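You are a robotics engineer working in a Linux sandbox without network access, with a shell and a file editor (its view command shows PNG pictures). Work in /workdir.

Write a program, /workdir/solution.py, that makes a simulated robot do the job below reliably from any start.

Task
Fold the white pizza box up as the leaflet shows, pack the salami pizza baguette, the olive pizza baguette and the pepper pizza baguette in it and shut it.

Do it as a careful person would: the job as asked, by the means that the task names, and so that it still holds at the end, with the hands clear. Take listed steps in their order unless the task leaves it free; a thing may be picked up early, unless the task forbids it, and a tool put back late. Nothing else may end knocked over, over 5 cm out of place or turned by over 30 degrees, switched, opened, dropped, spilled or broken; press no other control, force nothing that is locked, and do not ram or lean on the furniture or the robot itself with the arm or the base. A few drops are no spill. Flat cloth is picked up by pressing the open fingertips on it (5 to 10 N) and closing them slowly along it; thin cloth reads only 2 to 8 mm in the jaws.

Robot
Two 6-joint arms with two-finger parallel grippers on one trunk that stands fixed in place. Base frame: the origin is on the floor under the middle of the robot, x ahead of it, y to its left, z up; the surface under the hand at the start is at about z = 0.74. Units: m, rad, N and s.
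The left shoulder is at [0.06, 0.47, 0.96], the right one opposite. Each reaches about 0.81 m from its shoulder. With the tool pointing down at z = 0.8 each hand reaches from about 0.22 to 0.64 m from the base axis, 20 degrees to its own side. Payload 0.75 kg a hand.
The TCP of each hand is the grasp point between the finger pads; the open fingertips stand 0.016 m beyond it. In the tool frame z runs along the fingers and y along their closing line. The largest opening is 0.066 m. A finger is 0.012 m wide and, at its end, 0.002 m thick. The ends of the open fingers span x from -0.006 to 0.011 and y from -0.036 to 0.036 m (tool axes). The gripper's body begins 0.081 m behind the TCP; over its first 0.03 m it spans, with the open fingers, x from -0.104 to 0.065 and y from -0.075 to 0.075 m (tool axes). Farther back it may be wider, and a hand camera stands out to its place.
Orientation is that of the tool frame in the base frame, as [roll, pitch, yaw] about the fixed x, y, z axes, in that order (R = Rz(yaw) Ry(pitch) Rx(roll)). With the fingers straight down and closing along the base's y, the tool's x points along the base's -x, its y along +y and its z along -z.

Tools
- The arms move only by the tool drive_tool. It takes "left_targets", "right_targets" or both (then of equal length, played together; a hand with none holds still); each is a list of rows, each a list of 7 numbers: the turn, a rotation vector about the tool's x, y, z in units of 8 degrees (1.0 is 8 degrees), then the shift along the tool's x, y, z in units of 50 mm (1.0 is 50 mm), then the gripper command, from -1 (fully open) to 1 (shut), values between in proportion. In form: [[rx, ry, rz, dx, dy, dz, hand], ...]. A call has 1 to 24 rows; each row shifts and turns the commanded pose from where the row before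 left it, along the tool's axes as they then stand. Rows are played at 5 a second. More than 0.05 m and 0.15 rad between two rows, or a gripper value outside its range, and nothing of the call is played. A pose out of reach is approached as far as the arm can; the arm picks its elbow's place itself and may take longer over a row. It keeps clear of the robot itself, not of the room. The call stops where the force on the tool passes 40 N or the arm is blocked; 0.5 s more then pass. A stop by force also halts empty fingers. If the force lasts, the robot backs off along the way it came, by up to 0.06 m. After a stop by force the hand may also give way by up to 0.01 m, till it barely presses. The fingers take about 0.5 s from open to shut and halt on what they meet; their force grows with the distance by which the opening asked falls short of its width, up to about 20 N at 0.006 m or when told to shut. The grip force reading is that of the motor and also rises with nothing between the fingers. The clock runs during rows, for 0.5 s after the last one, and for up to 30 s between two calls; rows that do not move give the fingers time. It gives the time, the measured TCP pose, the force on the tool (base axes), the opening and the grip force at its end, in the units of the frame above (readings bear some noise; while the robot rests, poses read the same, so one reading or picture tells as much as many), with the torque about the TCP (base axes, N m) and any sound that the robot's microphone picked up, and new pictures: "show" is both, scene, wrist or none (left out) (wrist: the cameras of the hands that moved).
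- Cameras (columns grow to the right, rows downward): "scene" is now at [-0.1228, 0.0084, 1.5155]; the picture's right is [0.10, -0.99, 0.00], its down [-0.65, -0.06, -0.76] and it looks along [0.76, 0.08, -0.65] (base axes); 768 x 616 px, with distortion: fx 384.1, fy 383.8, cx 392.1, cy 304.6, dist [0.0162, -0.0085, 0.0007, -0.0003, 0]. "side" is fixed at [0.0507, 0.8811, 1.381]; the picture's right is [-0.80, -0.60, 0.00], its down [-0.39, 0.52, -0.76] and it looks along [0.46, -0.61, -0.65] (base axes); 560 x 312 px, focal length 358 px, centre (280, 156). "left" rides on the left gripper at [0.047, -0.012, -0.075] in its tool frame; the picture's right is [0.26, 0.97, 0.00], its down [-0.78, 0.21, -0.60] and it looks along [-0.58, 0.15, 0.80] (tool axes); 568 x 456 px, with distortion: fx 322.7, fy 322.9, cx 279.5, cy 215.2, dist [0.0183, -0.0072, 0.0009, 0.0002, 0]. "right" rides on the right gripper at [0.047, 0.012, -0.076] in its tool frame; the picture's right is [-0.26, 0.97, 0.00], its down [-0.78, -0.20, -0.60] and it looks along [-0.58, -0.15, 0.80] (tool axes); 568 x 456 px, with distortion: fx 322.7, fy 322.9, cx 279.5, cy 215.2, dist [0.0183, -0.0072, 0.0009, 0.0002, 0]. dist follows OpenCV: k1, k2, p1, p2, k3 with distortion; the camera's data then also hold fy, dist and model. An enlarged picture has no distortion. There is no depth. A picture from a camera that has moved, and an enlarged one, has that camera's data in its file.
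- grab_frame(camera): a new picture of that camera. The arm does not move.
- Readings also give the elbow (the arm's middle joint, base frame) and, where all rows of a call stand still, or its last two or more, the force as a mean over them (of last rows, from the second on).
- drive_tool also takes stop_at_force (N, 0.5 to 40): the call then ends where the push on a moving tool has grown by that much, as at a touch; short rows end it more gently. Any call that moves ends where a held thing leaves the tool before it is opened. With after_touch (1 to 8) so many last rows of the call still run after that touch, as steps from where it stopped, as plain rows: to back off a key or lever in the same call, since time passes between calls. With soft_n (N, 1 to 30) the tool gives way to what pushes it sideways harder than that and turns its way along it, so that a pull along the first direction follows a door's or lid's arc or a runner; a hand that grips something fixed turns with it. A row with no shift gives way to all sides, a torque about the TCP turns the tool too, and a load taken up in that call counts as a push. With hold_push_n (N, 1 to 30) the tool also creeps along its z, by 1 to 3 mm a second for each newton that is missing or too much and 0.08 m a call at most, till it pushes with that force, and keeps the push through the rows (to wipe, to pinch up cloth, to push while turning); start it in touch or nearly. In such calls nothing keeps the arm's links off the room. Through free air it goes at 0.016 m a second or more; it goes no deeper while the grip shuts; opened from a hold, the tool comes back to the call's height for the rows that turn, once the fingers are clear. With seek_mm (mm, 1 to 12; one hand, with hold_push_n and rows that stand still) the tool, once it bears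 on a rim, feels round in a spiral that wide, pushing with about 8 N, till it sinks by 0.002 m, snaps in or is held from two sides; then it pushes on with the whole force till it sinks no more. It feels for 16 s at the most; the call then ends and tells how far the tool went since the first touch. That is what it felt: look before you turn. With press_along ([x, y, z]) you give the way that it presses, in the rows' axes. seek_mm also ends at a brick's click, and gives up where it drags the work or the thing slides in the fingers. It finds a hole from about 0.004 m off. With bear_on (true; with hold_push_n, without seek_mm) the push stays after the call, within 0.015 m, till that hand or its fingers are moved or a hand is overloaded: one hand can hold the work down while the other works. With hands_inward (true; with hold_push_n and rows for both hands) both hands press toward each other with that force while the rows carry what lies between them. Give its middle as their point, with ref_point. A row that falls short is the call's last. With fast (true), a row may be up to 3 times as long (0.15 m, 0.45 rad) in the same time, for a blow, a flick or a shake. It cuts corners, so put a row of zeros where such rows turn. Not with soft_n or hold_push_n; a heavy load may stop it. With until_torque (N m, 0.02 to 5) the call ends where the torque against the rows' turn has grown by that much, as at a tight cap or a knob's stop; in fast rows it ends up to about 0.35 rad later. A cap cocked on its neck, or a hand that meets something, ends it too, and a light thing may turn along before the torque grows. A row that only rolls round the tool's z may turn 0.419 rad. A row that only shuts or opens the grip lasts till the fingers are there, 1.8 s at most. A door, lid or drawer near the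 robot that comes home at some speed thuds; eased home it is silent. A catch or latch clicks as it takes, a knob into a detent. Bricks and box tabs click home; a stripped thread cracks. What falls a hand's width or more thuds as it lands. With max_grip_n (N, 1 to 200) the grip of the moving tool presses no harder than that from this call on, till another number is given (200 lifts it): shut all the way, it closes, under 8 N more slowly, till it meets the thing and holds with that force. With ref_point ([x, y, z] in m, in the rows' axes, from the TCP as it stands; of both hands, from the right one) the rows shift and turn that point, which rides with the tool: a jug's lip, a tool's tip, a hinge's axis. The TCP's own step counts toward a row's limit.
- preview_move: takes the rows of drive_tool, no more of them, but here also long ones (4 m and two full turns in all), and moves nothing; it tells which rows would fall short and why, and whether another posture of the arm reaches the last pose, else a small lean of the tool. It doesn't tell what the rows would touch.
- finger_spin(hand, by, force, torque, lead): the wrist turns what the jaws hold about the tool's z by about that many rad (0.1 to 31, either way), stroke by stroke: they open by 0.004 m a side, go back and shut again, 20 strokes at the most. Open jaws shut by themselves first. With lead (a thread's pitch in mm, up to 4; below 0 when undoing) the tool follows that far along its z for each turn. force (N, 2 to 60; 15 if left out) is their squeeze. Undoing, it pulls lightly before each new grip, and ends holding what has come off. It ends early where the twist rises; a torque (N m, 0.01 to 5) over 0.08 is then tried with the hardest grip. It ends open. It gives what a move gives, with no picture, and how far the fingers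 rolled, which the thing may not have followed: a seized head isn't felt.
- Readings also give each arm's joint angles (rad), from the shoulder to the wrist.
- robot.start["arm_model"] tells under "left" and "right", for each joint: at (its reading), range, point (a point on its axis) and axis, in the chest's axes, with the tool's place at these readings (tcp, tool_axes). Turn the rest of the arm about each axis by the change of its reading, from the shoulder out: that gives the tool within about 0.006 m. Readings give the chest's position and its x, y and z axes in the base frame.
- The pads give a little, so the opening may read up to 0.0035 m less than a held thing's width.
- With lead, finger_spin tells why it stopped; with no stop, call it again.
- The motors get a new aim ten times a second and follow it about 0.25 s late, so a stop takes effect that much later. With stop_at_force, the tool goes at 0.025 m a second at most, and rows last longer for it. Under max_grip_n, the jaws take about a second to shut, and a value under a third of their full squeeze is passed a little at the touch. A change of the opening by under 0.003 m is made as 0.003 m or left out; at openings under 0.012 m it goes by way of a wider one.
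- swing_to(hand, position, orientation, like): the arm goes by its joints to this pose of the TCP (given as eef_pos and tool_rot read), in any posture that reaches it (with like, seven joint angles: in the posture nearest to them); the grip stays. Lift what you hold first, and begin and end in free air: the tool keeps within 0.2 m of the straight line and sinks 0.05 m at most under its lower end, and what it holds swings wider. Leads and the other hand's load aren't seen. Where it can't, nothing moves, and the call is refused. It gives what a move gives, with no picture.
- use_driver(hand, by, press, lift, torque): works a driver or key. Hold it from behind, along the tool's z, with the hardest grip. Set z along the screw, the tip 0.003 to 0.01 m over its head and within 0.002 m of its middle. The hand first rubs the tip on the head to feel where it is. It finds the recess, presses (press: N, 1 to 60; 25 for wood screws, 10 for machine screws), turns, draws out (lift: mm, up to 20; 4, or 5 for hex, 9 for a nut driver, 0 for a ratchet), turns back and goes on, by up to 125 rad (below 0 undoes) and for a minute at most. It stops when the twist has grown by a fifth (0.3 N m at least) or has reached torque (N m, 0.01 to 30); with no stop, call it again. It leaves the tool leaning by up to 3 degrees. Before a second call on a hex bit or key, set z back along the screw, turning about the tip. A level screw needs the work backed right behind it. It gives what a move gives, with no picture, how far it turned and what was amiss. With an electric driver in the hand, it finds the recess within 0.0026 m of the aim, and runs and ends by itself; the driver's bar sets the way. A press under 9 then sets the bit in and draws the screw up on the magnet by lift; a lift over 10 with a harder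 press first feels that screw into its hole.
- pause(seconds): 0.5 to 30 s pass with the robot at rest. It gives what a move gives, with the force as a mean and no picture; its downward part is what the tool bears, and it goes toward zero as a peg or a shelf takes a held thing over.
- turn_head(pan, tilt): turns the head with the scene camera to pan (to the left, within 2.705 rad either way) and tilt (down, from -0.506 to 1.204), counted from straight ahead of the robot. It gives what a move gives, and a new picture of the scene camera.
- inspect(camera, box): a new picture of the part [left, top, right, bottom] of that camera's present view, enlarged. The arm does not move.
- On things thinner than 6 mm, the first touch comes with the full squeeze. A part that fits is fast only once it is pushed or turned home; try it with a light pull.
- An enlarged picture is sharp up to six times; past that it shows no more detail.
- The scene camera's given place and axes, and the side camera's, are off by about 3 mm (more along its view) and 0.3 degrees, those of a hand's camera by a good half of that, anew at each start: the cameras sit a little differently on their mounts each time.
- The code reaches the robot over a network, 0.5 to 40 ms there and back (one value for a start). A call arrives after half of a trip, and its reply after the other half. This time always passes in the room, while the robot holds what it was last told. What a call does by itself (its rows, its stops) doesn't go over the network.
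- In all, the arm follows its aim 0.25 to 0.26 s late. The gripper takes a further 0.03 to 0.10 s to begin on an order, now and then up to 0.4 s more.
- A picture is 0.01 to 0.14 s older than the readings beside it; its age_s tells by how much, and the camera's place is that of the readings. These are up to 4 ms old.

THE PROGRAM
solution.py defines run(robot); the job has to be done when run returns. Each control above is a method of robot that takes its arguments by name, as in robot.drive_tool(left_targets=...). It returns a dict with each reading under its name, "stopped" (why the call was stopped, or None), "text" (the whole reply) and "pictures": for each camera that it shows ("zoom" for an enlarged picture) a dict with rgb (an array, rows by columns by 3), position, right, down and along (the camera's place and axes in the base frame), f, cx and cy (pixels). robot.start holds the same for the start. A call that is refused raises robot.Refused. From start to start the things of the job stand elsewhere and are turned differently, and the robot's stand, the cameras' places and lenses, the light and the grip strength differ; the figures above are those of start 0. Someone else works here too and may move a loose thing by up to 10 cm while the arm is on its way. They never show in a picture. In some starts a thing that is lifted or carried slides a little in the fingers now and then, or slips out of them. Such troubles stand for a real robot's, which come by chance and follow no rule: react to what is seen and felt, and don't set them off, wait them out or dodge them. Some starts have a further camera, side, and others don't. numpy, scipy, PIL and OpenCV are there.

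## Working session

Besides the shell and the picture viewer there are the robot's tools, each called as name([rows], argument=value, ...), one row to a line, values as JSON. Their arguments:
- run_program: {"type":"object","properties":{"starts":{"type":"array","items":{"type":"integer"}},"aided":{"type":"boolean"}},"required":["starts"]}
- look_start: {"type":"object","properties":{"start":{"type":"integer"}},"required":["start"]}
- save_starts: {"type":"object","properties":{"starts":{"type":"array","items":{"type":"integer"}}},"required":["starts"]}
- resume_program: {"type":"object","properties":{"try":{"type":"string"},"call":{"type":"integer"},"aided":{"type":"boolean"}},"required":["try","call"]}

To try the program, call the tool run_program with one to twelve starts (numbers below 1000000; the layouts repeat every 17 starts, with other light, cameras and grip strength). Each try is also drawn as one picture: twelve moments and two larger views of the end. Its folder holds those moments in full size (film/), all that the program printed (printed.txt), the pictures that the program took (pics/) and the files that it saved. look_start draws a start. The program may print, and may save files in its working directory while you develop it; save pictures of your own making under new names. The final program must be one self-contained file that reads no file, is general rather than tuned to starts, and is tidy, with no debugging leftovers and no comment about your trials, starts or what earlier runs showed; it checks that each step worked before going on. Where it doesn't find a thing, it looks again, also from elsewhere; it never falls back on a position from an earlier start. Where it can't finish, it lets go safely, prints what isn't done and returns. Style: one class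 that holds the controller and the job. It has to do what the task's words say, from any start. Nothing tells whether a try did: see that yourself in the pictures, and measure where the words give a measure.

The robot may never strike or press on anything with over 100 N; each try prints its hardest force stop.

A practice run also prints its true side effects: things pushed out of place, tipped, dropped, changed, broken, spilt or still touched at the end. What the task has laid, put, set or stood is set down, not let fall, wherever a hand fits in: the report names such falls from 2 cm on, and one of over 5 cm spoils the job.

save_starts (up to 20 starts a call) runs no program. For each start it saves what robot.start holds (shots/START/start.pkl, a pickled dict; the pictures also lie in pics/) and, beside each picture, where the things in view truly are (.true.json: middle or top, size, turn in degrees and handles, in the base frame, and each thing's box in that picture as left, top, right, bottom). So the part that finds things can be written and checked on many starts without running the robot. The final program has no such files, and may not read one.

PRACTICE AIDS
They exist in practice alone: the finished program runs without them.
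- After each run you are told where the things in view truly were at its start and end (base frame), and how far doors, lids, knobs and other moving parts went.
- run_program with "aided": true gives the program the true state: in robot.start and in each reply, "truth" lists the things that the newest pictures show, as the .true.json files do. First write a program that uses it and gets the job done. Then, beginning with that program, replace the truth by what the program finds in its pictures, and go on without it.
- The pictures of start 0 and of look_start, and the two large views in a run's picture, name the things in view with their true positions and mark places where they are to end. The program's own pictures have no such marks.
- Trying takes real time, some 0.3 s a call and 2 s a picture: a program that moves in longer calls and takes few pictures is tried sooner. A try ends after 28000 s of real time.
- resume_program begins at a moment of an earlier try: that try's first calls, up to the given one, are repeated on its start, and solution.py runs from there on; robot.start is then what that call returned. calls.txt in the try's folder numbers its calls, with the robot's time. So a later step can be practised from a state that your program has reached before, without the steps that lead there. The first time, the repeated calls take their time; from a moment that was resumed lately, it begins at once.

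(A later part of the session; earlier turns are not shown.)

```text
truly, parts that move: white pizza box left side turns from 90 (shut) to 0 (open) degrees: 0 at the start, 0 to 140.6 on the way, 89.4 at the end; white pizza box back wall turns from 90 (shut) to 0 (open) degrees: -0 at the start, -1.2 to 88.8 on the way, 88.8 at the end; white pizza box left back ear turns from 90 (shut) to 0 (open) degrees: 0 at the start, -10.2 to 150.6 on the way, 92.1 at the end; white pizza box front wall turns from 90 (shut) to 0 (open) degrees: -0 at the start, -1.1 to 90.7 on the way, 89.4 at the end; white pizza box left front ear turns from 90 (shut) to 0 (open) degrees: -0 at the start, -9.9 to 147.6 on the way, 89.6 at the end; white pizza box inner wall turns from 90 (shut) to 0 (open) degrees: 0 at the start, 0 to 110.5 on the way, 94.4 at the end; white pizza box wall top turns from 90 (shut) to 0 (open) degrees: -0 at the start, -0.1 to 97.4 on the way, 84.7 at the end; white pizza box right side turns from 90 (shut) to 0 (open) degrees: 0 at the start, 0 to 142.7 on the way, 89.4 at the end
Trying to pack the olive baguette: the arm was stopped: stopped in row 7 (left hand): the held thing left the tool; the commanded pose is now the measured one.
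The box is folded, packed and shut.

start 77: the program ran to its end; ended at 1604 s after 664 calls; force stops 1, the hardest at 40 N; side effects: none; picture: runs/077_start77/film.png
truly, at the start (base frame, m): white pizza box middle [0.447, 0.225, 0.741], turned 11.0 degrees; salami pizza baguette middle [0.534, -0.116, 0.754], turned 91.0 degrees; white pizza box inside top [0.446, 0.226, 0.743], turned 11.0 degrees; olive pizza baguette middle [0.454, -0.112, 0.754], turned 89.0 degrees; pepper pizza baguette middle [0.374, -0.108, 0.754], turned 87.0 degrees; white pizza box left side middle [0.318, 0.199, 0.741], turned to 0.0 degrees (shut 90.0, open 0.0); white pizza box left front ear middle [0.344, 0.069, 0.741], turned to 0.0 degrees (shut 90.0, open 0.0); white pizza box left back ear middle [0.292, 0.327, 0.741], turned to 0.0 degrees (shut 90.0, open 0.0); white pizza box front wall middle [0.472, 0.096, 0.741], turned to -0.0 degrees (shut 90.0, open 0.0); white pizza box back wall middle [0.421, 0.353, 0.741], turned to -0.0 degrees (shut 90.0, open 0.0); white pizza box wall top middle [0.478, 0.069, 0.741], turned to -0.0 degrees (shut 90.0, open 0.0); white pizza box inner wall middle [0.483, 0.042, 0.741], turned to 0.0 degrees (shut 90.0, open 0.0); baking tray middle [0.454, -0.112, 0.746], turned 89.0 degrees; white pizza box right side middle [0.575, 0.25, 0.741], turned to 0.0 degrees (shut 90.0, open 0.0); white pizza box right front ear middle [0.601, 0.12, 0.741], turned to -0.0 degrees (shut 90.0, open 0.0); white pizza box right back ear middle [0.549, 0.379, 0.741], turned to 0.0 degrees (shut 90.0, open 0.0)
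truly, at the end (base frame, m): white pizza box middle [0.419, 0.171, 0.741], turned 0.0 degrees; salami pizza baguette middle [0.482, 0.171, 0.753], turned 91.0 degrees; white pizza box inside top [0.419, 0.173, 0.743], turned 0.0 degrees; olive pizza baguette middle [0.35, 0.17, 0.753], turned 90.0 degrees; pepper pizza baguette middle [0.416, 0.169, 0.753], turned 90.0 degrees; blue t-shirt middle [0.49, -0.395, 0.779], its own corners (two of the hem, then the upper outer ends) [[0.409, -0.39, 0.746], [0.485, -0.372, 0.745], [0.507, -0.493, 0.745], [0.429, -0.322, 0.747]], the middle of its top edge [0.582, -0.448, 0.746], 17% lying open; white tub middle [0.481, -0.405, 0.777], turned -90.0 degrees; green shorts middle [0.476, 0.868, 0.777], its own corners (two of the hem, then the upper outer ends) [[0.424, 0.876, 0.745], [0.429, 0.759, 0.745], [0.538, 0.745, 0.747], [0.564, 0.894, 0.747]], the middle of its top edge [0.493, 0.79, 0.745], 18% lying open; red tub middle [0.476, 0.858, 0.777], turned -90.0 degrees
truly, parts that move: white pizza box left side turns from 90 (shut) to 0 (open) degrees: 0 at the start, 0 to 141.9 on the way, 89.4 at the end; white pizza box left front ear turns from 90 (shut) to 0 (open) degrees: 0 at the start, -12.7 to 148.9 on the way, 89.6 at the end; white pizza box left back ear turns from 90 (shut) to 0 (open) degrees: 0 at the start, -13 to 150.2 on the way, 90 at the end; white pizza box front wall turns from 90 (shut) to 0 (open) degrees: -0 at the start, -0 to 90.7 on the way, 89.4 at the end; white pizza box back wall turns from 90 (shut) to 0 (open) degrees: -0 at the start, -0.8 to 90.5 on the way, 90.5 at the end; white pizza box wall top turns from 90 (shut) to 0 (open) degrees: -0 at the start, -0.1 to 97.5 on the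 way, 90.7 at the end; white pizza box inner wall turns from 90 (shut) to 0 (open) degrees: 0 at the start, 0 to 110.6 on the way, 88.4 at the end; white pizza box right side turns from 90 (shut) to 0 (open) degrees: 0 at the start, 0 to 143.4 on the way, 89.4 at the end
The box is folded, packed and shut.

start 78: the program ran to its end; ended at 1578 s after 664 calls; force stops 0; side effects: none; picture: runs/077_start78/film.png
truly, at the start (base frame, m): white pizza box middle [0.466, 0.331, 0.741], turned -5.0 degrees; salami pizza baguette middle [0.556, -0.006, 0.754], turned 103.0 degrees; white pizza box inside top [0.466, 0.332, 0.743], turned -5.0 degrees; olive pizza baguette middle [0.477, -0.018, 0.754], turned 101.0 degrees; pepper pizza baguette middle [0.398, -0.03, 0.754], turned 99.0 degrees; white pizza box front wall middle [0.456, 0.2, 0.741], turned to -0.0 degrees (shut 90.0, open 0.0); white pizza box wall top middle [0.453, 0.172, 0.741], turned to -0.0 degrees (shut 90.0, open 0.0); white pizza box left side middle [0.335, 0.341, 0.741], turned to 0.0 degrees (shut 90.0, open 0.0); white pizza box right side middle [0.597, 0.32, 0.741], turned to 0.0 degrees (shut 90.0, open 0.0); white pizza box back wall middle [0.477, 0.461, 0.741], turned to -0.0 degrees (shut 90.0, open 0.0); white pizza box inner wall middle [0.451, 0.145, 0.741], turned to 0.0 degrees (shut 90.0, open 0.0); white pizza box left front ear middle [0.325, 0.209, 0.741], turned to -0.0 degrees (shut 90.0, open 0.0); white pizza box right front ear middle [0.586, 0.188, 0.741], turned to -0.0 degrees (shut 90.0, open 0.0); white pizza box left back ear middle [0.346, 0.471, 0.741], turned to 0.0 degrees (shut 90.0, open 0.0); white pizza box right back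 ear middle [0.607, 0.45, 0.741], turned to 0.0 degrees (shut 90.0, open 0.0); baking tray middle [0.477, -0.018, 0.746], turned 101.0 degrees
truly, at the end (base frame, m): white pizza box middle [0.412, 0.233, 0.741], turned 1.0 degrees; salami pizza baguette middle [0.476, 0.233, 0.753], turned 92.0 degrees; white pizza box inside top [0.412, 0.235, 0.743], turned 1.0 degrees; olive pizza baguette middle [0.345, 0.233, 0.753], turned 90.0 degrees; pepper pizza baguette middle [0.412, 0.23, 0.753], turned 91.0 degrees; white pizza box left back ear middle [0.331, 0.336, 0.766], turned to 89.5 degrees (shut 90.0, open 0.0); white pizza box back wall middle [0.41, 0.34, 0.766], turned to 89.1 degrees (shut 90.0, open 0.0); white pizza box right back ear middle [0.49, 0.338, 0.766], turned to 89.5 degrees (shut 90.0, open 0.0)
truly, parts that move: white pizza box front wall turns from 90 (shut) to 0 (open) degrees: -0 at the start, -0.4 to 90.6 on the way, 89.4 at the end; white pizza box wall top turns from 90 (shut) to 0 (open) degrees: -0 at the start, -0.1 to 97.5 on the way, 87.9 at the end; white pizza box left side turns from 90 (shut) to 0 (open) degrees: 0 at the start, 0 to 141.2 on the way, 89.3 at the end; white pizza box right side turns from 90 (shut) to 0 (open) degrees: 0 at the start, 0 to 143.3 on the way, 89.3 at the end; white pizza box back wall turns from 90 (shut) to 0 (open) degrees: -0 at the start, -0.9 to 90.5 on the way, 89.1 at the end; white pizza box inner wall turns from 90 (shut) to 0 (open) degrees: 0 at the start, 0 to 109.7 on the way, 91.2 at the end; white pizza box left front ear turns from 90 (shut) to 0 (open) degrees: -0 at the start, -11.1 to 154.5 on the way, 89.6 at the end; white pizza box right front ear turns from 90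 (shut) to 0 (open) degrees: -0 at the start, -16.6 to 152.3 on the way, 89.6 at the end
Trying to lock the front wall: the right arm doesn't reach.
The box is folded, packed and shut.

start 79: the program ran to its end; ended at 1581 s after 659 calls; force stops 0; side effects: none; picture: runs/077_start79/film.png
truly, at the start (base frame, m): white pizza box middle [0.463, 0.219, 0.741], turned -2.0 degrees; salami pizza baguette middle [0.573, -0.129, 0.754], turned 90.0 degrees; white pizza box inside top [0.463, 0.221, 0.743], turned -2.0 degrees; olive pizza baguette middle [0.493, -0.123, 0.754], turned 88.0 degrees; pepper pizza baguette middle [0.413, -0.117, 0.754], turned 86.0 degrees; white pizza box left front ear middle [0.328, 0.091, 0.741], turned to -0.0 degrees (shut 90.0, open 0.0); white pizza box left side middle [0.332, 0.224, 0.741], turned to 0.0 degrees (shut 90.0, open 0.0); white pizza box front wall middle [0.459, 0.088, 0.741], turned to -0.0 degrees (shut 90.0, open 0.0); white pizza box wall top middle [0.458, 0.06, 0.741], turned to -0.0 degrees (shut 90.0, open 0.0); baking tray middle [0.493, -0.123, 0.746], turned 88.0 degrees; white pizza box inner wall middle [0.457, 0.032, 0.741], turned to 0.0 degrees (shut 90.0, open 0.0); white pizza box left back ear middle [0.337, 0.354, 0.741], turned to 0.0 degrees (shut 90.0, open 0.0); white pizza box back wall middle [0.468, 0.35, 0.741], turned to -0.0 degrees (shut 90.0, open 0.0); white pizza box right front ear middle [0.589, 0.082, 0.741], turned to -0.0 degrees (shut 90.0, open 0.0); white pizza box right side middle [0.594, 0.214, 0.741], turned to 0.0 degrees (shut 90.0, open 0.0); blue t-shirt middle [0.49, -0.395, 0.779], its own corners (two of the hem, then the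 upper outer ends) [[0.409, -0.39, 0.746], [0.485, -0.372, 0.745], [0.506, -0.493, 0.745], [0.429, -0.322, 0.747]], the middle of its top edge [0.582, -0.448, 0.746], 17% lying open
truly, at the end (base frame, m): white pizza box middle [0.419, 0.176, 0.741], turned -1.0 degrees; salami pizza baguette middle [0.48, 0.173, 0.753], turned 89.0 degrees; white pizza box inside top [0.419, 0.178, 0.743], turned -1.0 degrees; olive pizza baguette middle [0.351, 0.174, 0.753], turned 89.0 degrees; pepper pizza baguette middle [0.417, 0.175, 0.753], turned 89.0 degrees; blue t-shirt middle [0.49, -0.395, 0.779], its own corners (two of the hem, then the upper outer ends) [[0.409, -0.39, 0.746], [0.485, -0.372, 0.745], [0.506, -0.493, 0.745], [0.429, -0.322, 0.747]], the middle of its top edge [0.582, -0.448, 0.746], 17% lying open; white tub middle [0.481, -0.405, 0.777], turned -90.0 degrees; green shorts middle [0.477, 0.867, 0.777], its own corners (two of the hem, then the upper outer ends) [[0.425, 0.876, 0.745], [0.43, 0.759, 0.745], [0.538, 0.744, 0.747], [0.565, 0.894, 0.747]], the middle of its top edge [0.493, 0.789, 0.745], 18% lying open; red tub middle [0.476, 0.858, 0.777], turned -90.0 degrees; white pizza box left back ear middle [0.342, 0.281, 0.766], turned to 89.5 degrees (shut 90.0, open 0.0)
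truly, parts that move: white pizza box left front ear turns from 90 (shut) to 0 (open) degrees: -0 at the start, -12.3 to 151.1 on the way, 89.6 at the end; white pizza box left side turns from 90 (shut) to 0 (open) degrees: 0 at the start, 0 to 141.7 on the way, 89.3 at the end; white pizza box front wall turns from 90 (shut) to 0 (open) degrees: -0 at the start, -0.2 to 90.6 on the way, 89.4 at the end; white pizza box wall top turns from 90 (shut) to 0 (open) degrees: -0 at the start, -0.2 to 97.4 on the way, 90.1 at the end; white pizza box inner wall turns from 90 (shut) to 0 (open) degrees: 0 at the start, 0 to 110.1 on the way, 89.1 at the end; white pizza box left back ear turns from 90 (shut) to 0 (open) degrees: 0 at the start, -12.6 to 150.4 on the way, 89.5 at the end; white pizza box back wall turns from 90 (shut) to 0 (open) degrees: -0 at the start, -0.6 to 90.5 on the way, 90.5 at the end; white pizza box right front ear turns from 90 (shut) to 0 (open) degrees: -0 at the start, -16.9 to 136.9 on the way, 89.6 at the end
Trying to pack the olive baguette: the arm was stopped: stopped in row 5 (left hand): the held thing left the tool; the commanded pose is now the measured one.
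The box is folded, packed and shut.

start 80: the program ran to its end; ended at 1606 s after 657 calls; force stops 0; side effects: none; picture: runs/077_start80/film.png
truly, at the start (base frame, m): white pizza box middle [0.452, 0.033, 0.741], turned -3.0 degrees; salami pizza baguette middle [0.438, -0.314, 0.754], turned -82.0 degrees; white pizza box inside top [0.452, 0.035, 0.743], turned -3.0 degrees; olive pizza baguette middle [0.518, -0.309, 0.754], turned -84.0 degrees; pepper pizza baguette middle [0.598, -0.303, 0.754], turned -86.0 degrees; baking tray middle [0.518, -0.309, 0.746], turned -84.0 degrees; blue t-shirt middle [0.49, -0.595, 0.779], its own corners (two of the hem, then the upper outer ends) [[0.409, -0.59, 0.746], [0.485, -0.572, 0.745], [0.506, -0.693, 0.745], [0.429, -0.522, 0.747]], the middle of its top edge [0.582, -0.648, 0.746], 17% lying open; white pizza box left side middle [0.321, 0.04, 0.741], turned to 0.0 degrees (shut 90.0, open 0.0); white tub middle [0.481, -0.605, 0.777], turned -90.0 degrees; white pizza box inner wall middle [0.442, -0.153, 0.741], turned to 0.0 degrees (shut 90.0, open 0.0); white pizza box left back ear middle [0.328, 0.171, 0.741], turned to 0.0 degrees (shut 90.0, open 0.0); white pizza box left front ear middle [0.314, -0.092, 0.741], turned to -0.0 degrees (shut 90.0, open 0.0); white pizza box wall top middle [0.443, -0.126, 0.741], turned to -0.0 degrees (shut 90.0, open 0.0); white pizza box front wall middle [0.445, -0.098, 0.741], turned to -0.0 degrees (shut 90.0, open 0.0); white pizza box back wall middle [0.459, 0.164, 0.741], turned to -0.0 degrees (shut 90.0, open 0.0); white pizza box right front ear middle [0.575, -0.106, 0.741], turned to -0.0 degrees (shut 90.0, open 0.0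)
truly, at the end (base frame, m): white pizza box middle [0.421, -0.001, 0.741], turned -1.0 degrees; salami pizza baguette middle [0.486, 0.004, 0.753], turned -89.0 degrees; olive pizza baguette middle [0.358, 0.001, 0.753], turned -91.0 degrees; pepper pizza baguette middle [0.425, 0.005, 0.753], turned -90.0 degrees; blue t-shirt middle [0.49, -0.595, 0.779], its own corners (two of the hem, then the upper outer ends) [[0.409, -0.59, 0.746], [0.485, -0.572, 0.745], [0.506, -0.693, 0.745], [0.429, -0.522, 0.747]], the middle of its top edge [0.582, -0.648, 0.746], 17% lying open; green shorts middle [0.476, 0.671, 0.777], its own corners (two of the hem, then the upper outer ends) [[0.424, 0.681, 0.745], [0.428, 0.563, 0.745], [0.536, 0.548, 0.747], [0.564, 0.697, 0.747]], the middle of its top edge [0.492, 0.593, 0.745], 18% lying open; white tub middle [0.481, -0.605, 0.777], turned -90.0 degrees; red tub middle [0.475, 0.665, 0.777], turned -91.0 degrees
truly, parts that move: white pizza box left side turns from 90 (shut) to 0 (open) degrees: 0 at the start, 0 to 141.9 on the way, 89.4 at the end; white pizza box inner wall turns from 90 (shut) to 0 (open) degrees: 0 at the start, 0 to 109.1 on the way, 88.1 at the end; white pizza box left back ear turns from 90 (shut) to 0 (open) degrees: 0 at the start, -12.9 to 149.9 on the way, 89.4 at the end; white pizza box left front ear turns from 90 (shut) to 0 (open) degrees: -0 at the start, -12.5 to 139.5 on the way, 89.6 at the end; white pizza box wall top turns from 90 (shut) to 0 (open) degrees: -0 at the start, -0.2 to 97 on the way, 91.1 at the end; white pizza box front wall turns from 90 (shut) to 0 (open) degrees: -0 at the start, -0.6 to 90.6 on the way, 89.4 at the end; white pizza box back wall turns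 from 90 (shut) to 0 (open) degrees: -0 at the start, -1.5 to 90.5 on the way, 90.5 at the end; white pizza box right front ear turns from 90 (shut) to 0 (open) degrees: -0 at the start, -16.6 to 142.2 on the way, 89.6 at the end
Trying to lift the far wall off the table: the arm was stopped: out of reach.
The box is folded, packed and shut.

start 81: the program ran to its end; ended at 1577 s after 651 calls; force stops 0; side effects: none; picture: runs/077_start81/film.png
truly, at the start (base frame, m): white pizza box middle [0.509, 0.273, 0.741], turned 13.0 degrees; salami pizza baguette middle [0.413, -0.076, 0.754], turned -82.0 degrees; white pizza box inside top [0.509, 0.274, 0.743], turned 13.0 degrees; olive pizza baguette middle [0.493, -0.071, 0.754], turned -84.0 degrees; pepper pizza baguette middle [0.573, -0.065, 0.754], turned -86.0 degrees; white pizza box left side middle [0.381, 0.242, 0.741], turned to 0.0 degrees (shut 90.0, open 0.0); white pizza box left back ear middle [0.351, 0.369, 0.741], turned to 0.0 degrees (shut 90.0, open 0.0); white pizza box left front ear middle [0.412, 0.113, 0.741], turned to -0.0 degrees (shut 90.0, open 0.0); white pizza box back wall middle [0.478, 0.4, 0.741], turned to -0.0 degrees (shut 90.0, open 0.0); white pizza box front wall middle [0.539, 0.145, 0.741], turned to -0.0 degrees (shut 90.0, open 0.0); white pizza box wall top middle [0.546, 0.118, 0.741], turned to -0.0 degrees (shut 90.0, open 0.0); white pizza box inner wall middle [0.552, 0.091, 0.741], turned to 0.0 degrees (shut 90.0, open 0.0); white pizza box right side middle [0.636, 0.303, 0.741], turned to 0.0 degrees (shut 90.0, open 0.0); white pizza box right back ear middle [0.606, 0.43, 0.741], turned to 0.0 degrees (shut 90.0, open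 0.0); white pizza box right front ear middle [0.667, 0.174, 0.741], turned to -0.0 degrees (shut 90.0, open 0.0); white pizza box left lid wing middle [0.33, 0.498, 0.741], turned to 0.0 degrees (shut 90.0, open 0.0)
truly, at the end (base frame, m): white pizza box middle [0.466, 0.176, 0.741], turned 1.0 degrees; salami pizza baguette middle [0.53, 0.175, 0.753], turned -95.0 degrees; white pizza box inside top [0.466, 0.178, 0.743], turned 1.0 degrees; olive pizza baguette middle [0.405, 0.172, 0.753], turned -83.0 degrees; blue t-shirt middle [0.54, -0.345, 0.779], its own corners (two of the hem, then the upper outer ends) [[0.459, -0.34, 0.746], [0.535, -0.322, 0.745], [0.557, -0.443, 0.745], [0.479, -0.272, 0.747]], the middle of its top edge [0.632, -0.398, 0.746], 17% lying open
truly, parts that move: white pizza box left side turns from 90 (shut) to 0 (open) degrees: 0 at the start, 0 to 140.6 on the way, 89.2 at the end; white pizza box left back ear turns from 90 (shut) to 0 (open) degrees: 0 at the start, -10.3 to 150.4 on the way, 90.2 at the end; white pizza box left front ear turns from 90 (shut) to 0 (open) degrees: -0 at the start, -9.9 to 157.9 on the way, 89.6 at the end; white pizza box back wall turns from 90 (shut) to 0 (open) degrees: -0 at the start, -1 to 90.1 on the way, 90.1 at the end; white pizza box front wall turns from 90 (shut) to 0 (open) degrees: -0 at the start, -0.6 to 90.6 on the way, 89.4 at the end; white pizza box wall top turns from 90 (shut) to 0 (open) degrees: -0 at the start, -0.1 to 97.5 on the way, 87.8 at the end; white pizza box inner wall turns from 90 (shut) to 0 (open) degrees: 0 at the start, 0 to 109.6 on the way, 91.3 at the end; white pizza box right side turns from 90 (shut) to 0 (open) degrees: 0 at the start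, 0 to 142.3 on the way, 89.2 at the end
The box is folded, packed and shut.

start 82: the program ran to its end; ended at 1508 s after 633 calls; force stops 0; side effects: none; picture: runs/077_start82/film.png
truly, at the start (base frame, m): white pizza box middle [0.447, 0.131, 0.741], turned -8.0 degrees; salami pizza baguette middle [0.441, -0.216, 0.754], turned -86.0 degrees; white pizza box inside top [0.448, 0.133, 0.743], turned -8.0 degrees; olive pizza baguette middle [0.521, -0.216, 0.754], turned -88.0 degrees; pepper pizza baguette middle [0.601, -0.216, 0.754], turned -90.0 degrees; white pizza box left side middle [0.318, 0.151, 0.741], turned to 0.0 degrees (shut 90.0, open 0.0); white pizza box left front ear middle [0.298, 0.019, 0.741], turned to -0.0 degrees (shut 90.0, open 0.0); white pizza box front wall middle [0.428, 0.001, 0.741], turned to -0.0 degrees (shut 90.0, open 0.0); white pizza box wall top middle [0.424, -0.026, 0.741], turned to -0.0 degrees (shut 90.0, open 0.0); white pizza box inner wall middle [0.42, -0.053, 0.741], turned to 0.0 degrees (shut 90.0, open 0.0); baking tray middle [0.521, -0.216, 0.746], turned -88.0 degrees; white pizza box left back ear middle [0.337, 0.28, 0.741], turned to 0.0 degrees (shut 90.0, open 0.0); white pizza box back wall middle [0.467, 0.261, 0.741], turned to -0.0 degrees (shut 90.0, open 0.0); white pizza box right side middle [0.577, 0.112, 0.741], turned to 0.0 degrees (shut 90.0, open 0.0); white pizza box right front ear middle [0.557, -0.019, 0.741], turned to -0.0 degrees (shut 90.0, open 0.0); blue t-shirt middle [0.49, -0.495, 0.779], its own corners (two of the hem, then the upper outer ends) [[0.409, -0.49, 0.746], [0.485, -0.472, 0.745], [0.507, -0.593, 0.745], [0.429, -0.422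, 0.747]], the middle of its top edge [0.582, -0.548, 0.746], 17% lying open
truly, at the end (base frame, m): white pizza box middle [0.418, 0.101, 0.741], turned -1.0 degrees; salami pizza baguette middle [0.479, 0.105, 0.753], turned -86.0 degrees; white pizza box inside top [0.418, 0.102, 0.743], turned -1.0 degrees; olive pizza baguette middle [0.346, 0.11, 0.753], turned -100.0 degrees; pepper pizza baguette middle [0.417, 0.108, 0.753], turned -92.0 degrees; blue t-shirt middle [0.49, -0.495, 0.779], its own corners (two of the hem, then the upper outer ends) [[0.409, -0.49, 0.746], [0.485, -0.472, 0.745], [0.507, -0.593, 0.745], [0.429, -0.422, 0.747]], the middle of its top edge [0.582, -0.548, 0.746], 17% lying open; white tub middle [0.481, -0.505, 0.777], turned -90.0 degrees; green shorts middle [0.476, 0.768, 0.777], its own corners (two of the hem, then the upper outer ends) [[0.424, 0.777, 0.745], [0.429, 0.659, 0.745], [0.538, 0.645, 0.747], [0.565, 0.795, 0.747]], the middle of its top edge [0.493, 0.69, 0.745], 18% lying open; red tub middle [0.476, 0.758, 0.777], turned -90.0 degrees
truly, parts that move: white pizza box left side turns from 90 (shut) to 0 (open) degrees: 0 at the start, 0 to 142.3 on the way, 89.4 at the end; white pizza box left front ear turns from 90 (shut) to 0 (open) degrees: -0 at the start, -13.5 to 139.5 on the way, 89.6 at the end; white pizza box front wall turns from 90 (shut) to 0 (open) degrees: -0 at the start, -0.6 to 90.6 on the way, 89.4 at the end; white pizza box wall top turns from 90 (shut) to 0 (open) degrees: -0 at the start, -0.2 to 97.2 on the way, 90.5 at the end; white pizza box inner wall turns from 90 (shut) to 0 (open) degrees: 0 at the start, 0 to 110.1 on the way, 88.6 at the end; white pizza box left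 back ear turns from 90 (shut) to 0 (open) degrees: 0 at the start, -13.8 to 150 on the way, 90 at the end; white pizza box back wall turns from 90 (shut) to 0 (open) degrees: -0 at the start, -0.9 to 90.5 on the way, 90.5 at the end; white pizza box right side turns from 90 (shut) to 0 (open) degrees: 0 at the start, 0 to 142.7 on the way, 89.4 at the end
The box is folded, packed and shut.

start 83: the program ran to its end; ended at 1335 s after 554 calls; force stops 0; side effects: none; picture: runs/077_start83/film.png
truly, at the start (base frame, m): white pizza box middle [0.499, 0.267, 0.741], turned -2.0 degrees; salami pizza baguette middle [0.464, -0.073, 0.754], turned -85.0 degrees; white pizza box inside top [0.499, 0.268, 0.743], turned -2.0 degrees; olive pizza baguette middle [0.544, -0.071, 0.754], turned -87.0 degrees; pepper pizza baguette middle [0.624, -0.07, 0.754], turned -89.0 degrees; white pizza box left side middle [0.367, 0.272, 0.741], turned to 0.0 degrees (shut 90.0, open 0.0); white pizza box back wall middle [0.504, 0.398, 0.741], turned to -0.0 degrees (shut 90.0, open 0.0); white pizza box left back ear middle [0.373, 0.402, 0.741], turned to 0.0 degrees (shut 90.0, open 0.0); white pizza box front wall middle [0.493, 0.135, 0.741], turned to -0.0 degrees (shut 90.0, open 0.0); white pizza box left front ear middle [0.362, 0.139, 0.741], turned to -0.0 degrees (shut 90.0, open 0.0); white pizza box right side middle [0.63, 0.261, 0.741], turned to 0.0 degrees (shut 90.0, open 0.0); white pizza box wall top middle [0.492, 0.107, 0.741], turned to -0.0 degrees (shut 90.0, open 0.0); white pizza box inner wall middle [0.491, 0.08, 0.741], turned to 0.0 degrees (shut 90.0, open 0.0); white pizza box right back ear middle [0.635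, 0.392, 0.741], turned to 0.0 degrees (shut 90.0, open 0.0); white pizza box right front ear middle [0.624, 0.129, 0.741], turned to -0.0 degrees (shut 90.0, open 0.0); baking tray middle [0.544, -0.071, 0.746], turned -87.0 degrees
truly, at the end (base frame, m): white pizza box middle [0.415, 0.157, 0.741], turned 1.0 degrees; salami pizza baguette middle [0.464, -0.073, 0.754], turned -85.0 degrees; white pizza box inside top [0.415, 0.158, 0.743], turned 1.0 degrees; olive pizza baguette middle [0.544, -0.071, 0.754], turned -87.0 degrees; pepper pizza baguette middle [0.624, -0.07, 0.754], turned -89.0 degrees; white pizza box lid flap middle [0.412, 0.46, 0.928], turned to -4.6 degrees (shut 90.0, open 0.0); white pizza box left lid wing middle [0.31, 0.362, 0.858], turned to 87.3 degrees (shut 90.0, open 0.0); white pizza box lid middle [0.413, 0.375, 0.842], turned to 12.3 degrees (shut 90.0, open 0.0); white pizza box right lid wing middle [0.534, 0.378, 0.845], turned to 1.5 degrees (shut 90.0, open 0.0); blue t-shirt middle [0.49, -0.345, 0.779], its own corners (two of the hem, then the upper outer ends) [[0.409, -0.34, 0.746], [0.485, -0.322, 0.745], [0.506, -0.443, 0.745], [0.429, -0.272, 0.747]], the middle of its top edge [0.582, -0.398, 0.746], 17% lying open; white tub middle [0.481, -0.355, 0.777], turned -90.0 degrees
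truly, parts that move: white pizza box left side turns from 90 (shut) to 0 (open) degrees: 0 at the start, 0 to 141 on the way, 89.7 at the end; white pizza box back wall turns from 90 (shut) to 0 (open) degrees: -0 at the start, -0.5 to 90.4 on the way, 33.7 at the end; white pizza box left back ear turns from 90 (shut) to 0 (open) degrees: 0 at the start, -11 to 150.8 on the way, 89.6 at the end; white pizza box front wall turns from 90 (shut) to 0 (open) degrees: -0 at the start, -0.6 to 90.7 on the way, 89.4 at the end; white pizza box left front ear turns from 90 (shut) to 0 (open) degrees: -0 at the start, -10.7 to 156 on the way, 89.6 at the end; white pizza box right side turns from 90 (shut) to 0 (open) degrees: 0 at the start, 0 to 142.7 on the way, 89 at the end; white pizza box wall top turns from 90 (shut) to 0 (open) degrees: -0 at the start, -0.2 to 97.4 on the way, 86.4 at the end; white pizza box inner wall turns from 90 (shut) to 0 (open) degrees: 0 at the start, 0 to 109 on the way, 92.7 at the end
Trying to fold the far wing in: the left arm doesn't reach.
Trying to fold the far wing in: the left arm doesn't reach.
Trying to fold the far wing in: the left arm doesn't reach.
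Trying to fold the far wing in: the left arm doesn't reach.
Trying to fold the far wing in: the left arm doesn't reach.
Trying to fold the far wing in: the left arm doesn't reach.
Stopped: could not fold the far wing in. Not done: fold the far wing in, fold the flap in, let go of the box, pack the salami baguette, pack the olive baguette, pack the pepper baguette, put the tray back, shut the lid.

start 84: the program ran to its end; ended at 1553 s after 641 calls; force stops 0; side effects: none; picture: runs/077_start84/film.png
truly, at the start (base frame, m): white pizza box middle [0.447, 0.169, 0.741], turned -2.0 degrees; salami pizza baguette middle [0.464, -0.155, 0.754], turned -95.0 degrees; white pizza box inside top [0.447, 0.171, 0.743], turned -2.0 degrees; olive pizza baguette middle [0.543, -0.168, 0.754], turned -97.0 degrees; pepper pizza baguette middle [0.622, -0.181, 0.754], turned -99.0 degrees; white pizza box left side middle [0.316, 0.172, 0.741], turned to 0.0 degrees (shut 90.0, open 0.0); white pizza box left front ear middle [0.312, 0.04, 0.741], turned to -0.0 degrees (shut 90.0, open 0.0); white pizza box left back ear middle [0.32, 0.303, 0.741], turned to 0.0 degrees (shut 90.0, open 0.0); white pizza box front wall middle [0.443, 0.038, 0.741], turned to -0.0 degrees (shut 90.0, open 0.0); white pizza box back wall middle [0.451, 0.3, 0.741], turned to -0.0 degrees (shut 90.0, open 0.0); white pizza box wall top middle [0.443, 0.01, 0.741], turned to -0.0 degrees (shut 90.0, open 0.0); white pizza box inner wall middle [0.442, -0.018, 0.741], turned to 0.0 degrees (shut 90.0, open 0.0); baking tray middle [0.543, -0.168, 0.746], turned -97.0 degrees; white pizza box right side middle [0.578, 0.165, 0.741], turned to 0.0 degrees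 (shut 90.0, open 0.0); white pizza box left lid wing middle [0.333, 0.433, 0.741], turned to 0.0 degrees (shut 90.0, open 0.0); white pizza box right front ear middle [0.574, 0.033, 0.741], turned to -0.0 degrees (shut 90.0, open 0.0)
truly, at the end (base frame, m): white pizza box middle [0.421, 0.151, 0.741], turned 0.0 degrees; salami pizza baguette middle [0.482, 0.153, 0.753], turned -81.0 degrees; white pizza box inside top [0.421, 0.153, 0.743], turned 0.0 degrees; olive pizza baguette middle [0.355, 0.156, 0.753], turned -102.0 degrees; pepper pizza baguette middle [0.422, 0.154, 0.753], turned -90.0 degrees; blue t-shirt middle [0.49, -0.445, 0.779], its own corners (two of the hem, then the upper outer ends) [[0.409, -0.44, 0.746], [0.485, -0.422, 0.745], [0.506, -0.543, 0.745], [0.429, -0.372, 0.747]], the middle of its top edge [0.582, -0.498, 0.746], 17% lying open; white tub middle [0.481, -0.455, 0.777], turned -90.0 degrees; green shorts middle [0.477, 0.817, 0.777], its own corners (two of the hem, then the upper outer ends) [[0.425, 0.826, 0.745], [0.43, 0.709, 0.745], [0.538, 0.694, 0.747], [0.565, 0.844, 0.747]], the middle of its top edge [0.493, 0.739, 0.745], 18% lying open; red tub middle [0.476, 0.808, 0.777], turned -90.0 degrees
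truly, parts that move: white pizza box left side turns from 90 (shut) to 0 (open) degrees: 0 at the start, 0 to 141.7 on the way, 89.3 at the end; white pizza box left front ear turns from 90 (shut) to 0 (open) degrees: -0 at the start, -12.2 to 145.6 on the way, 89.6 at the end; white pizza box left back ear turns from 90 (shut) to 0 (open) degrees: 0 at the start, -12.5 to 150.7 on the way, 90 at the end; white pizza box front wall turns from 90 (shut) to 0 (open) degrees: -0 at the start, -0.4 to 90.6 on the way, 89.4 at the end; white pizza box back wall turns from 90 (shut) to 0 (open) degrees: -0 at the start, -0.5 to 90.5 on the way, 90.5 at the end; white pizza box wall top turns from 90 (shut) to 0 (open) degrees: -0 at the start, -0.1 to 97.3 on the way, 89.9 at the end; white pizza box inner wall turns from 90 (shut) to 0 (open) degrees: 0 at the start, 0 to 111.1 on the way, 89.3 at the end; white pizza box right side turns from 90 (shut) to 0 (open) degrees: 0 at the start, 0 to 143 on the way, 89.3 at the end
The box is folded, packed and shut.

start 85: the program ran to its end; ended at 1820 s after 742 calls; force stops 0; side effects: none; picture: runs/077_start85/film.png
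truly, at the start (base frame, m): white pizza box middle [0.511, 0.233, 0.741], turned 8.0 degrees; salami pizza baguette middle [0.472, -0.099, 0.754], turned -87.0 degrees; white pizza box inside top [0.51, 0.234, 0.743], turned 8.0 degrees; olive pizza baguette middle [0.552, -0.1, 0.754], turned -89.0 degrees; pepper pizza baguette middle [0.632, -0.102, 0.754], turned -91.0 degrees; white pizza box left side middle [0.381, 0.215, 0.741], turned to 0.0 degrees (shut 90.0, open 0.0); white pizza box left front ear middle [0.399, 0.083, 0.741], turned to -0.0 degrees (shut 90.0, open 0.0); white pizza box left back ear middle [0.363, 0.344, 0.741], turned to 0.0 degrees (shut 90.0, open 0.0); white pizza box front wall middle [0.529, 0.103, 0.741], turned to -0.0 degrees (shut 90.0, open 0.0); white pizza box wall top middle [0.532, 0.075, 0.741], turned to -0.0 degrees (shut 90.0, open 0.0); white pizza box inner wall middle [0.536, 0.048, 0.741], turned to 0.0 degrees (shut 90.0, open 0.0); baking tray middle [0.552, -0.1, 0.746], turned -89.0 degrees; white pizza box back wall middle [0.493, 0.363, 0.741], turned to -0.0 degrees (shut 90.0, open 0.0); white pizza box left lid wing middle [0.355, 0.474, 0.741], turned to 0.0 degrees (shut 90.0, open 0.0); white pizza box right side middle [0.641, 0.251, 0.741], turned to 0.0 degrees (shut 90.0, open 0.0); white pizza box right front ear middle [0.659, 0.119, 0.741], turned to -0.0 degrees (shut 90.0, open 0.0)
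truly, at the end (base frame, m): white pizza box middle [0.46, 0.171, 0.741], turned -1.0 degrees; salami pizza baguette middle [0.528, 0.163, 0.753], turned -101.0 degrees; white pizza box inside top [0.46, 0.173, 0.743], turned -1.0 degrees; olive pizza baguette middle [0.399, 0.172, 0.753], turned -85.0 degrees; pepper pizza baguette middle [0.464, 0.173, 0.753], turned -91.0 degrees; blue t-shirt middle [0.54, -0.395, 0.779], its own corners (two of the hem, then the upper outer ends) [[0.459, -0.39, 0.746], [0.535, -0.372, 0.745], [0.556, -0.493, 0.745], [0.479, -0.322, 0.747]], the middle of its top edge [0.632, -0.448, 0.746], 17% lying open; white tub middle [0.531, -0.405, 0.777], turned -90.0 degrees
truly, parts that move: white pizza box left side turns from 90 (shut) to 0 (open) degrees: 0 at the start, 0 to 141.4 on the way, 89.4 at the end; white pizza box left front ear turns from 90 (shut) to 0 (open) degrees: -0 at the start, -11.6 to 153.4 on the way, 89.6 at the end; white pizza box left back ear turns from 90 (shut) to 0 (open) degrees: 0 at the start, -11.9 to 150.2 on the way, 89.6 at the end; white pizza box front wall turns from 90 (shut) to 0 (open) degrees: -0 at the start, -0.4 to 90.5 on the way, 89.4 at the end; white pizza box wall top turns from 90 (shut) to 0 (open) degrees: -0 at the start, -0.2 to 97.2 on the way, 92 at the end; white pizza box inner wall turns from 90 (shut) to 0 (open) degrees: 0 at the start, 0 to 110 on the way, 87.2 at the end; white pizza box back wall turns from 90 (shut) to 0 (open) degrees: -0 at the start, -0.6 to 89.7 on the way, 89.7 at the end; white pizza box left lid wing turns from 90 (shut) to 0 (open) degrees: 0 at the start, -0.6 to 143.8 on the way, 87.9 at the end
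Trying to fold the far wing in: the left arm doesn't reach.
Trying to pack the olive baguette: the arm was stopped: stopped in row 5 (left hand): the held thing left the tool; the commanded pose is now the measured one.
The box is folded, packed and shut.
```

```bash
cd /workdir; cp -r src src_ctx15a; for s in 74 76 79 85; do echo "=== $s"; sed -n '/== 12/,/== 13/p' runs/077_start$s/log.txt | grep -v -E '\. [lr] 1 at|LOOK|find_box' | sed 's/|NS.*//' | cut -c1-200 | head -$([ $s = 74 ] && echo 48 || echo 17); done
```

```text
=== 74
 494  1316  == 12 pack the olive baguette
 494  1316  pack olive
 496  1316   FOOD salami [431. 210.] 92 err [ 2. -5.] 1 | pepper [473. -14.] 84 err [ 1. -4.] 0 | olive [393.  -6.] 84 err [ 1. -6.] -1 | tray [394.  -5.] -4
 496  1316   grasp_baguette left [393.  -6. 740.] 10
 498  1323      . l 28 at [   9.5 -222.7   87.2] off [-0.6 -1.1 -0. ] 0.3° w 63.9/66 F [-10.  13.   1.] 
 499  1323    SIGHT moved [2. 4. 0.] 0
 500  1325      . l 5 at [  12.6 -218.9   34.5] off [ 0.5 -1.3 -0.7] 0.4° w 63.9/66 F [-0. -2.  2.] 
 502  1327      . l 5 at [  12.6 -216.2    5.7] off [ 0.5  1.4 -1.5] 0.7° w 63.6/66 F [-2.  3.  8.] 
 503  1331      . l 8 at [  16.2 -217.2    5.3] off [ 4.1  0.4 -1.9] 0.3° w 47.9/0 F [ 6. -5.  9.] max_grip_n
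 504  1333      text: stopped in row 5 (left hand): the held thing left the tool; the commanded pose is now the measured one ['stopped in row 5 (left hand): the held thing left the tool; the commanded
 504  1333      . l 7 at [  12.9 -215.7   58.1] off [0. 0. 0.] 0.0° w 21.9/0 F [-2.  3.  0.] 
 504  1333  MISS the arm was stopped: stopped in row 5 (left hand): the held thing left the tool; the commanded pose is now the measured one < play < play < follow < shift < grasp_baguette < pack
 504  1333  back_off
 506  1335     . l 3 at [  12.8 -215.    54. ] off [ 0.2 -0.4 -0.4] 0.1° w 27.7/28 F [ 5. -8. -1.] max_grip_n
 507  1337     . l 6 at [  15.4 -204.   123.5] off [ 0.6 -0.6  0.1] 0.6° w 27.7/28 F [-1. -0. -5.] 
 509  1343     . l 27 at [-61.1 381.6 311.3] off [-0.4 -1.5  0.6] 0.6° w 30.8/30 F [7. 4. 3.] 
 512  1344  pack olive
 514  1344   FOOD salami [431. 210.] 92 err [ 2. -5.] 1 | pepper [473. -14.] 84 err [ 3. -5.] 0 | olive [397.  -2.] 84 err [ 1. -4.] 0 | tray [393.  -4.] -4
 514  1344   grasp_baguette left [397.  -2. 740.] 10
 516  1357      . l 28 at [  10.5 -221.4   87.9] off [ 1.6 -1.   0.7] 0.1° w 66.0/66 F [-10.  14.   0.] 
 517  1357    SIGHT moved [2. 2. 0.] -1
 518  1358      . l 5 at [  11.5 -218.7   34.1] off [ 0.5 -0.3 -1.1] 0.5° w 66.0/66 F [ 2. -3.  3.] 
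 519  1360      . l 5 at [  10.6 -217.7    5.5] off [-0.3  0.6 -1.7] 0.3° w 66.0/66 F [ 1. -2.  2.] 
 520  1363      . l 8 at [  11.9 -218.3    5.5] off [ 1.   0.1 -1.7] 0.2° w 46.1/0 F [1. 0. 6.] max_grip_n
 521  1366      text: stopped in row 6 (left hand): the held thing left the tool; the commanded pose is now the measured one ['stopped in row 6 (left hand): the held thing left the tool; the commanded
 521  1366      . l 7 at [  14.6 -219.4   70.2] off [0. 0. 0.] 0.0° w 22.3/0 F [ 2. -3.  0.] 
 521  1366  MISS the arm was stopped: stopped in row 6 (left hand): the held thing left the tool; the commanded pose is now the measured one < play < play < follow < shift < grasp_baguette < pack
 521  1366  back_off
 523  1367     . l 3 at [  13.8 -218.6   65.1] off [-0.1 -0.1 -1. ] 0.1° w 28.2/28 F [-1. -1. -1.] max_grip_n
 524  1369     . l 6 at [  15.2 -206.5  136.1] off [ 0.1 -0.1  1.1] 0.3° w 28.2/28 F [-2.  0. -6.] 
 526  1376     . l 27 at [-65.8 378.5 311.9] off [ 0.4 -2.1  1.2] 0.6° w 28.2/30 F [8. 4. 4.] 
 529  1376  pack olive
 531  1376   FOOD salami [431. 210.] 92 err [ 2. -5.] 1 | pepper [471. -14.] 84 err [ 1. -5.] 0 | olive [407.  -2.] 84 err [ 2. -5.] 2 | tray [392.  -5.] -4
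 531  1376   grasp_baguette left [407.  -2. 740.] 10
 533  1389      . l 28 at [  20.6 -220.1   86.5] off [-0.3 -0.5 -0.7] 0.2° w 65.3/66 F [-11.  13.   0.] 
 534  1389    SIGHT moved [1. 3. 0.] -3
 535  1390      . l 5 at [  21.6 -218.    34.1] off [-0.3 -1.4 -1.1] 0.1° w 65.3/66 F [ 3. -4.  3.] 
 539  1394      . l 5 at [  23.6 -217.6   19.3] off [ 1.7 -1.  12.1] 0.8° w 65.5/66 F [ 2.  0. 14.] 
 540  1395      . l 3 at [  23.9 -218.5   16.1] off [ 2.  -1.9 15.9] 1.1° w 65.5/66 F [-1.  5. 18.] 
 541  1402      . l 8 at [  20.1 -218.9    5.6] off [-1.8 -2.3  5.4] 0.6° w 0.0/0 F [-1.  0.  9.] max_grip_n
 542  1403      . l 7 at [  19.1 -215.9   80.7] off [-2.8  0.7  0.5] 0.6° w 0.0/0 F [-2.  2. -6.] 
 542  1403  MISS the baguette isn't in the hand < check_load < grasp_baguette < pack
 542  1403  back_off
 543  1405     . l 3 at [  19.5 -216.1   82.9] off [-2.4  0.5  2.7] 0.6° w 18.0/18 F [-2.  1. -4.] max_grip_n
 544  1406     . l 6 at [  23.8 -202.9  148.9] off [-0.   1.7 -0.3] 0.1° w 18.0/18 F [-1.  2. -6.] 
 546  1413     . l 27 at [-64.5 381.1 311.5] off [ 0.1 -0.1  0.7] 0.5° w 29.9/30 F [8. 4. 4.] 
 549  1414  pack olive
 551  1414   FOOD salami [431. 211.] 92 err [ 2. -4.] 1 | pepper [471. -13.] 84 err [ 1. -4.] 0 | olive [363. -21.] 88 err [-5. -5.] 0 | tray [393.  -4.] -4
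=== 76
 503  1327  == 12 pack the olive baguette
 503  1327  pack olive
 505  1327   FOOD salami [427. 217.] 92 err [ 1. -2.] -2 | pepper [469. -27.] 84 err [ 2. -2.] 0 | olive [389. -19.] 88 err [ 2. -3.] 2 | tray [392. -19.] -4
 505  1327   grasp_baguette left [389. -19. 740.] 10
 507  1335      . l 29 at [  -2.7 -231.6   84.2] off [-0.3  0.4 -3. ] 0.6° w 64.1/66 F [-9. 11.  2.] 
 508  1335    SIGHT moved [0. 0. 0.] -3
 509  1336      . l 5 at [  -3.5 -229.8   32.4] off [-1.2  2.2 -2.8] 0.3° w 64.1/66 F [ 2. -1.  3.] 
 513  1340      . l 5 at [  -5.2 -232.8    6.4] off [-2.8 -0.8 -0.8] 0.6° w 63.8/66 F [-5.  9.  7.] 
 514  1344      . l 8 at [  -7.  -235.4    6.4] off [-4.7 -3.4 -0.8] 0.3° w 47.3/0 F [ 1. -2.  8.] max_grip_n
 515  1346      text: stopped in row 7 (left hand): the held thing left the tool; the commanded pose is now the measured one ['stopped in row 7 (left hand): the held thing left the tool; the commanded
 515  1346      . l 7 at [  -3.9 -234.2   89.7] off [0. 0. 0.] 0.0° w 22.4/0 F [1. 0. 0.] 
 515  1346  MISS the arm was stopped: stopped in row 7 (left hand): the held thing left the tool; the commanded pose is now the measured one < play < play < follow < shift < grasp_baguette < pack
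 515  1346  back_off
 517  1348     . l 3 at [  -4.1 -232.4   84.7] off [ 0.3  0.7 -1.1] 0.1° w 30.2/30 F [-5.  7. -2.] max_grip_n
 518  1350     . l 6 at [  -1.3 -222.4  156.4] off [ 1.5 -0.7  1.6] 0.3° w 30.2/30 F [ 1. -3. -4.] 
 520  1357     . l 28 at [-45.7 391.7 309. ] off [-1.7  0.7 -0.2] 0.4° w 30.2/30 F [8. 3. 1.] 
 523  1358  pack olive
=== 79
 496  1311  == 12 pack the olive baguette
 496  1311  pack olive
 498  1311   FOOD salami [427. 211.] 92 err [-1.  2.] -1 | pepper [311. -13.] 88 err [-1.  2.] 0 | olive [397. -21.] 88 err [-1.  2.] 1 | tray [398. -20.] -4
 498  1311   grasp_baguette left [397. -21. 740.] 10
 500  1318      . l 29 at [  10.2 -234.4   82.7] off [-2.7 -1.3 -4.5] 0.3° w 64.4/66 F [-9. 12.  1.] 
 501  1318    SIGHT moved [2. 3. 0.] -2
 502  1320      . l 5 at [  12.1 -229.2   30.2] off [-2.9  1.1 -5. ] 0.4° w 64.4/66 F [ 1. -2.  4.] 
 506  1324      . l 5 at [  15.5 -229.4    4.5] off [ 0.5  0.9 -2.7] 0.3° w 64.4/66 F [ 2. -3.  6.] 
 507  1327      . l 8 at [  17.4 -228.8    4.6] off [ 2.5  1.4 -2.6] 0.3° w 45.1/0 F [-1.  2.  6.] max_grip_n
 508  1329      text: stopped in row 5 (left hand): the held thing left the tool; the commanded pose is now the measured one ['stopped in row 5 (left hand): the held thing left the tool; the commanded
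 508  1329      . l 7 at [  19.6 -229.9   64.5] off [0. 0. 0.] 0.0° w 25.5/0 F [ 2. -3.  1.] 
 508  1329  MISS the arm was stopped: stopped in row 5 (left hand): the held thing left the tool; the commanded pose is now the measured one < play < play < follow < shift < grasp_baguette < pack
 508  1329  back_off
 510  1331     . l 3 at [  18.3 -227.6   58.4] off [-0.6  0.8 -1.3] 0.2° w 31.5/32 F [-4.  5. -1.] max_grip_n
 511  1333     . l 6 at [  20.4 -217.3  131.2] off [ 0.3 -0.7  2.5] 0.4° w 31.5/32 F [ 1. -3. -5.] 
 513  1339     . l 28 at [-45.5 391.8 308.2] off [-0.6  0.2 -0. ] 0.2° w 31.5/32 F [7. 3. 2.] 
 516  1340  pack olive
=== 85
 563  1518  == 12 pack the olive baguette
 563  1518  pack olive
 565  1518   FOOD salami [463. 249.] 88 err [-6.  5.] -1 | pepper [509.  25.] 88 err [-3.  6.] -1 | olive [429.  25.] 92 err [-3.  5.] 1 | tray [430.  25.] 2
 565  1518   grasp_baguette left [429.  25. 740.] 10
 567  1525      . l 27 at [  16.9 -227.4   86.8] off [-0.9  1.5 -0.4] 0.3° w 64.5/66 F [-8. 10.  1.] 
 568  1525    SIGHT moved [1. 1. 0.] -2
 569  1527      . l 5 at [  19.3 -226.6   34.4] off [ 0.5  1.3 -0.7] 0.2° w 64.5/66 F [ 0. -0.  3.] 
 573  1531      . l 5 at [  17.1 -228.2    6.6] off [-1.7 -0.3 -0.6] 0.2° w 64.2/66 F [-4.  6.  8.] 
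 574  1534      . l 8 at [  16.8 -230.5    6.7] off [-2.  -2.6 -0.5] 0.3° w 49.5/0 F [ 3. -4. 13.] max_grip_n
 575  1536      text: stopped in row 5 (left hand): the held thing left the tool; the commanded pose is now the measured one ['stopped in row 5 (left hand): the held thing left the tool; the commanded
 575  1536      . l 7 at [  19.2 -228.6   58.1] off [0. 0. 0.] 0.0° w 29.4/0 F [ 7. -7.  1.] 
 575  1536  MISS the arm was stopped: stopped in row 5 (left hand): the held thing left the tool; the commanded pose is now the measured one < play < play < follow < shift < grasp_baguette < pack
 575  1536  back_off
 577  1538     . l 3 at [  17.7 -227.2   53.8] off [-0.3  0.5 -0.1] 0.2° w 35.4/35 F [ 1. -0. -0.] max_grip_n
 578  1540     . l 6 at [  18.  -215.6  124.3] off [0.1 0.5 1.4] 0.4° w 35.4/35 F [-1.  0. -5.] 
 580  1546     . l 26 at [-115.2  353.5  312.2] off [-0.9 -0.4  1.2] 0.4° w 35.4/35 F [8. 4. 3.] 
 583  1547  pack olive
```

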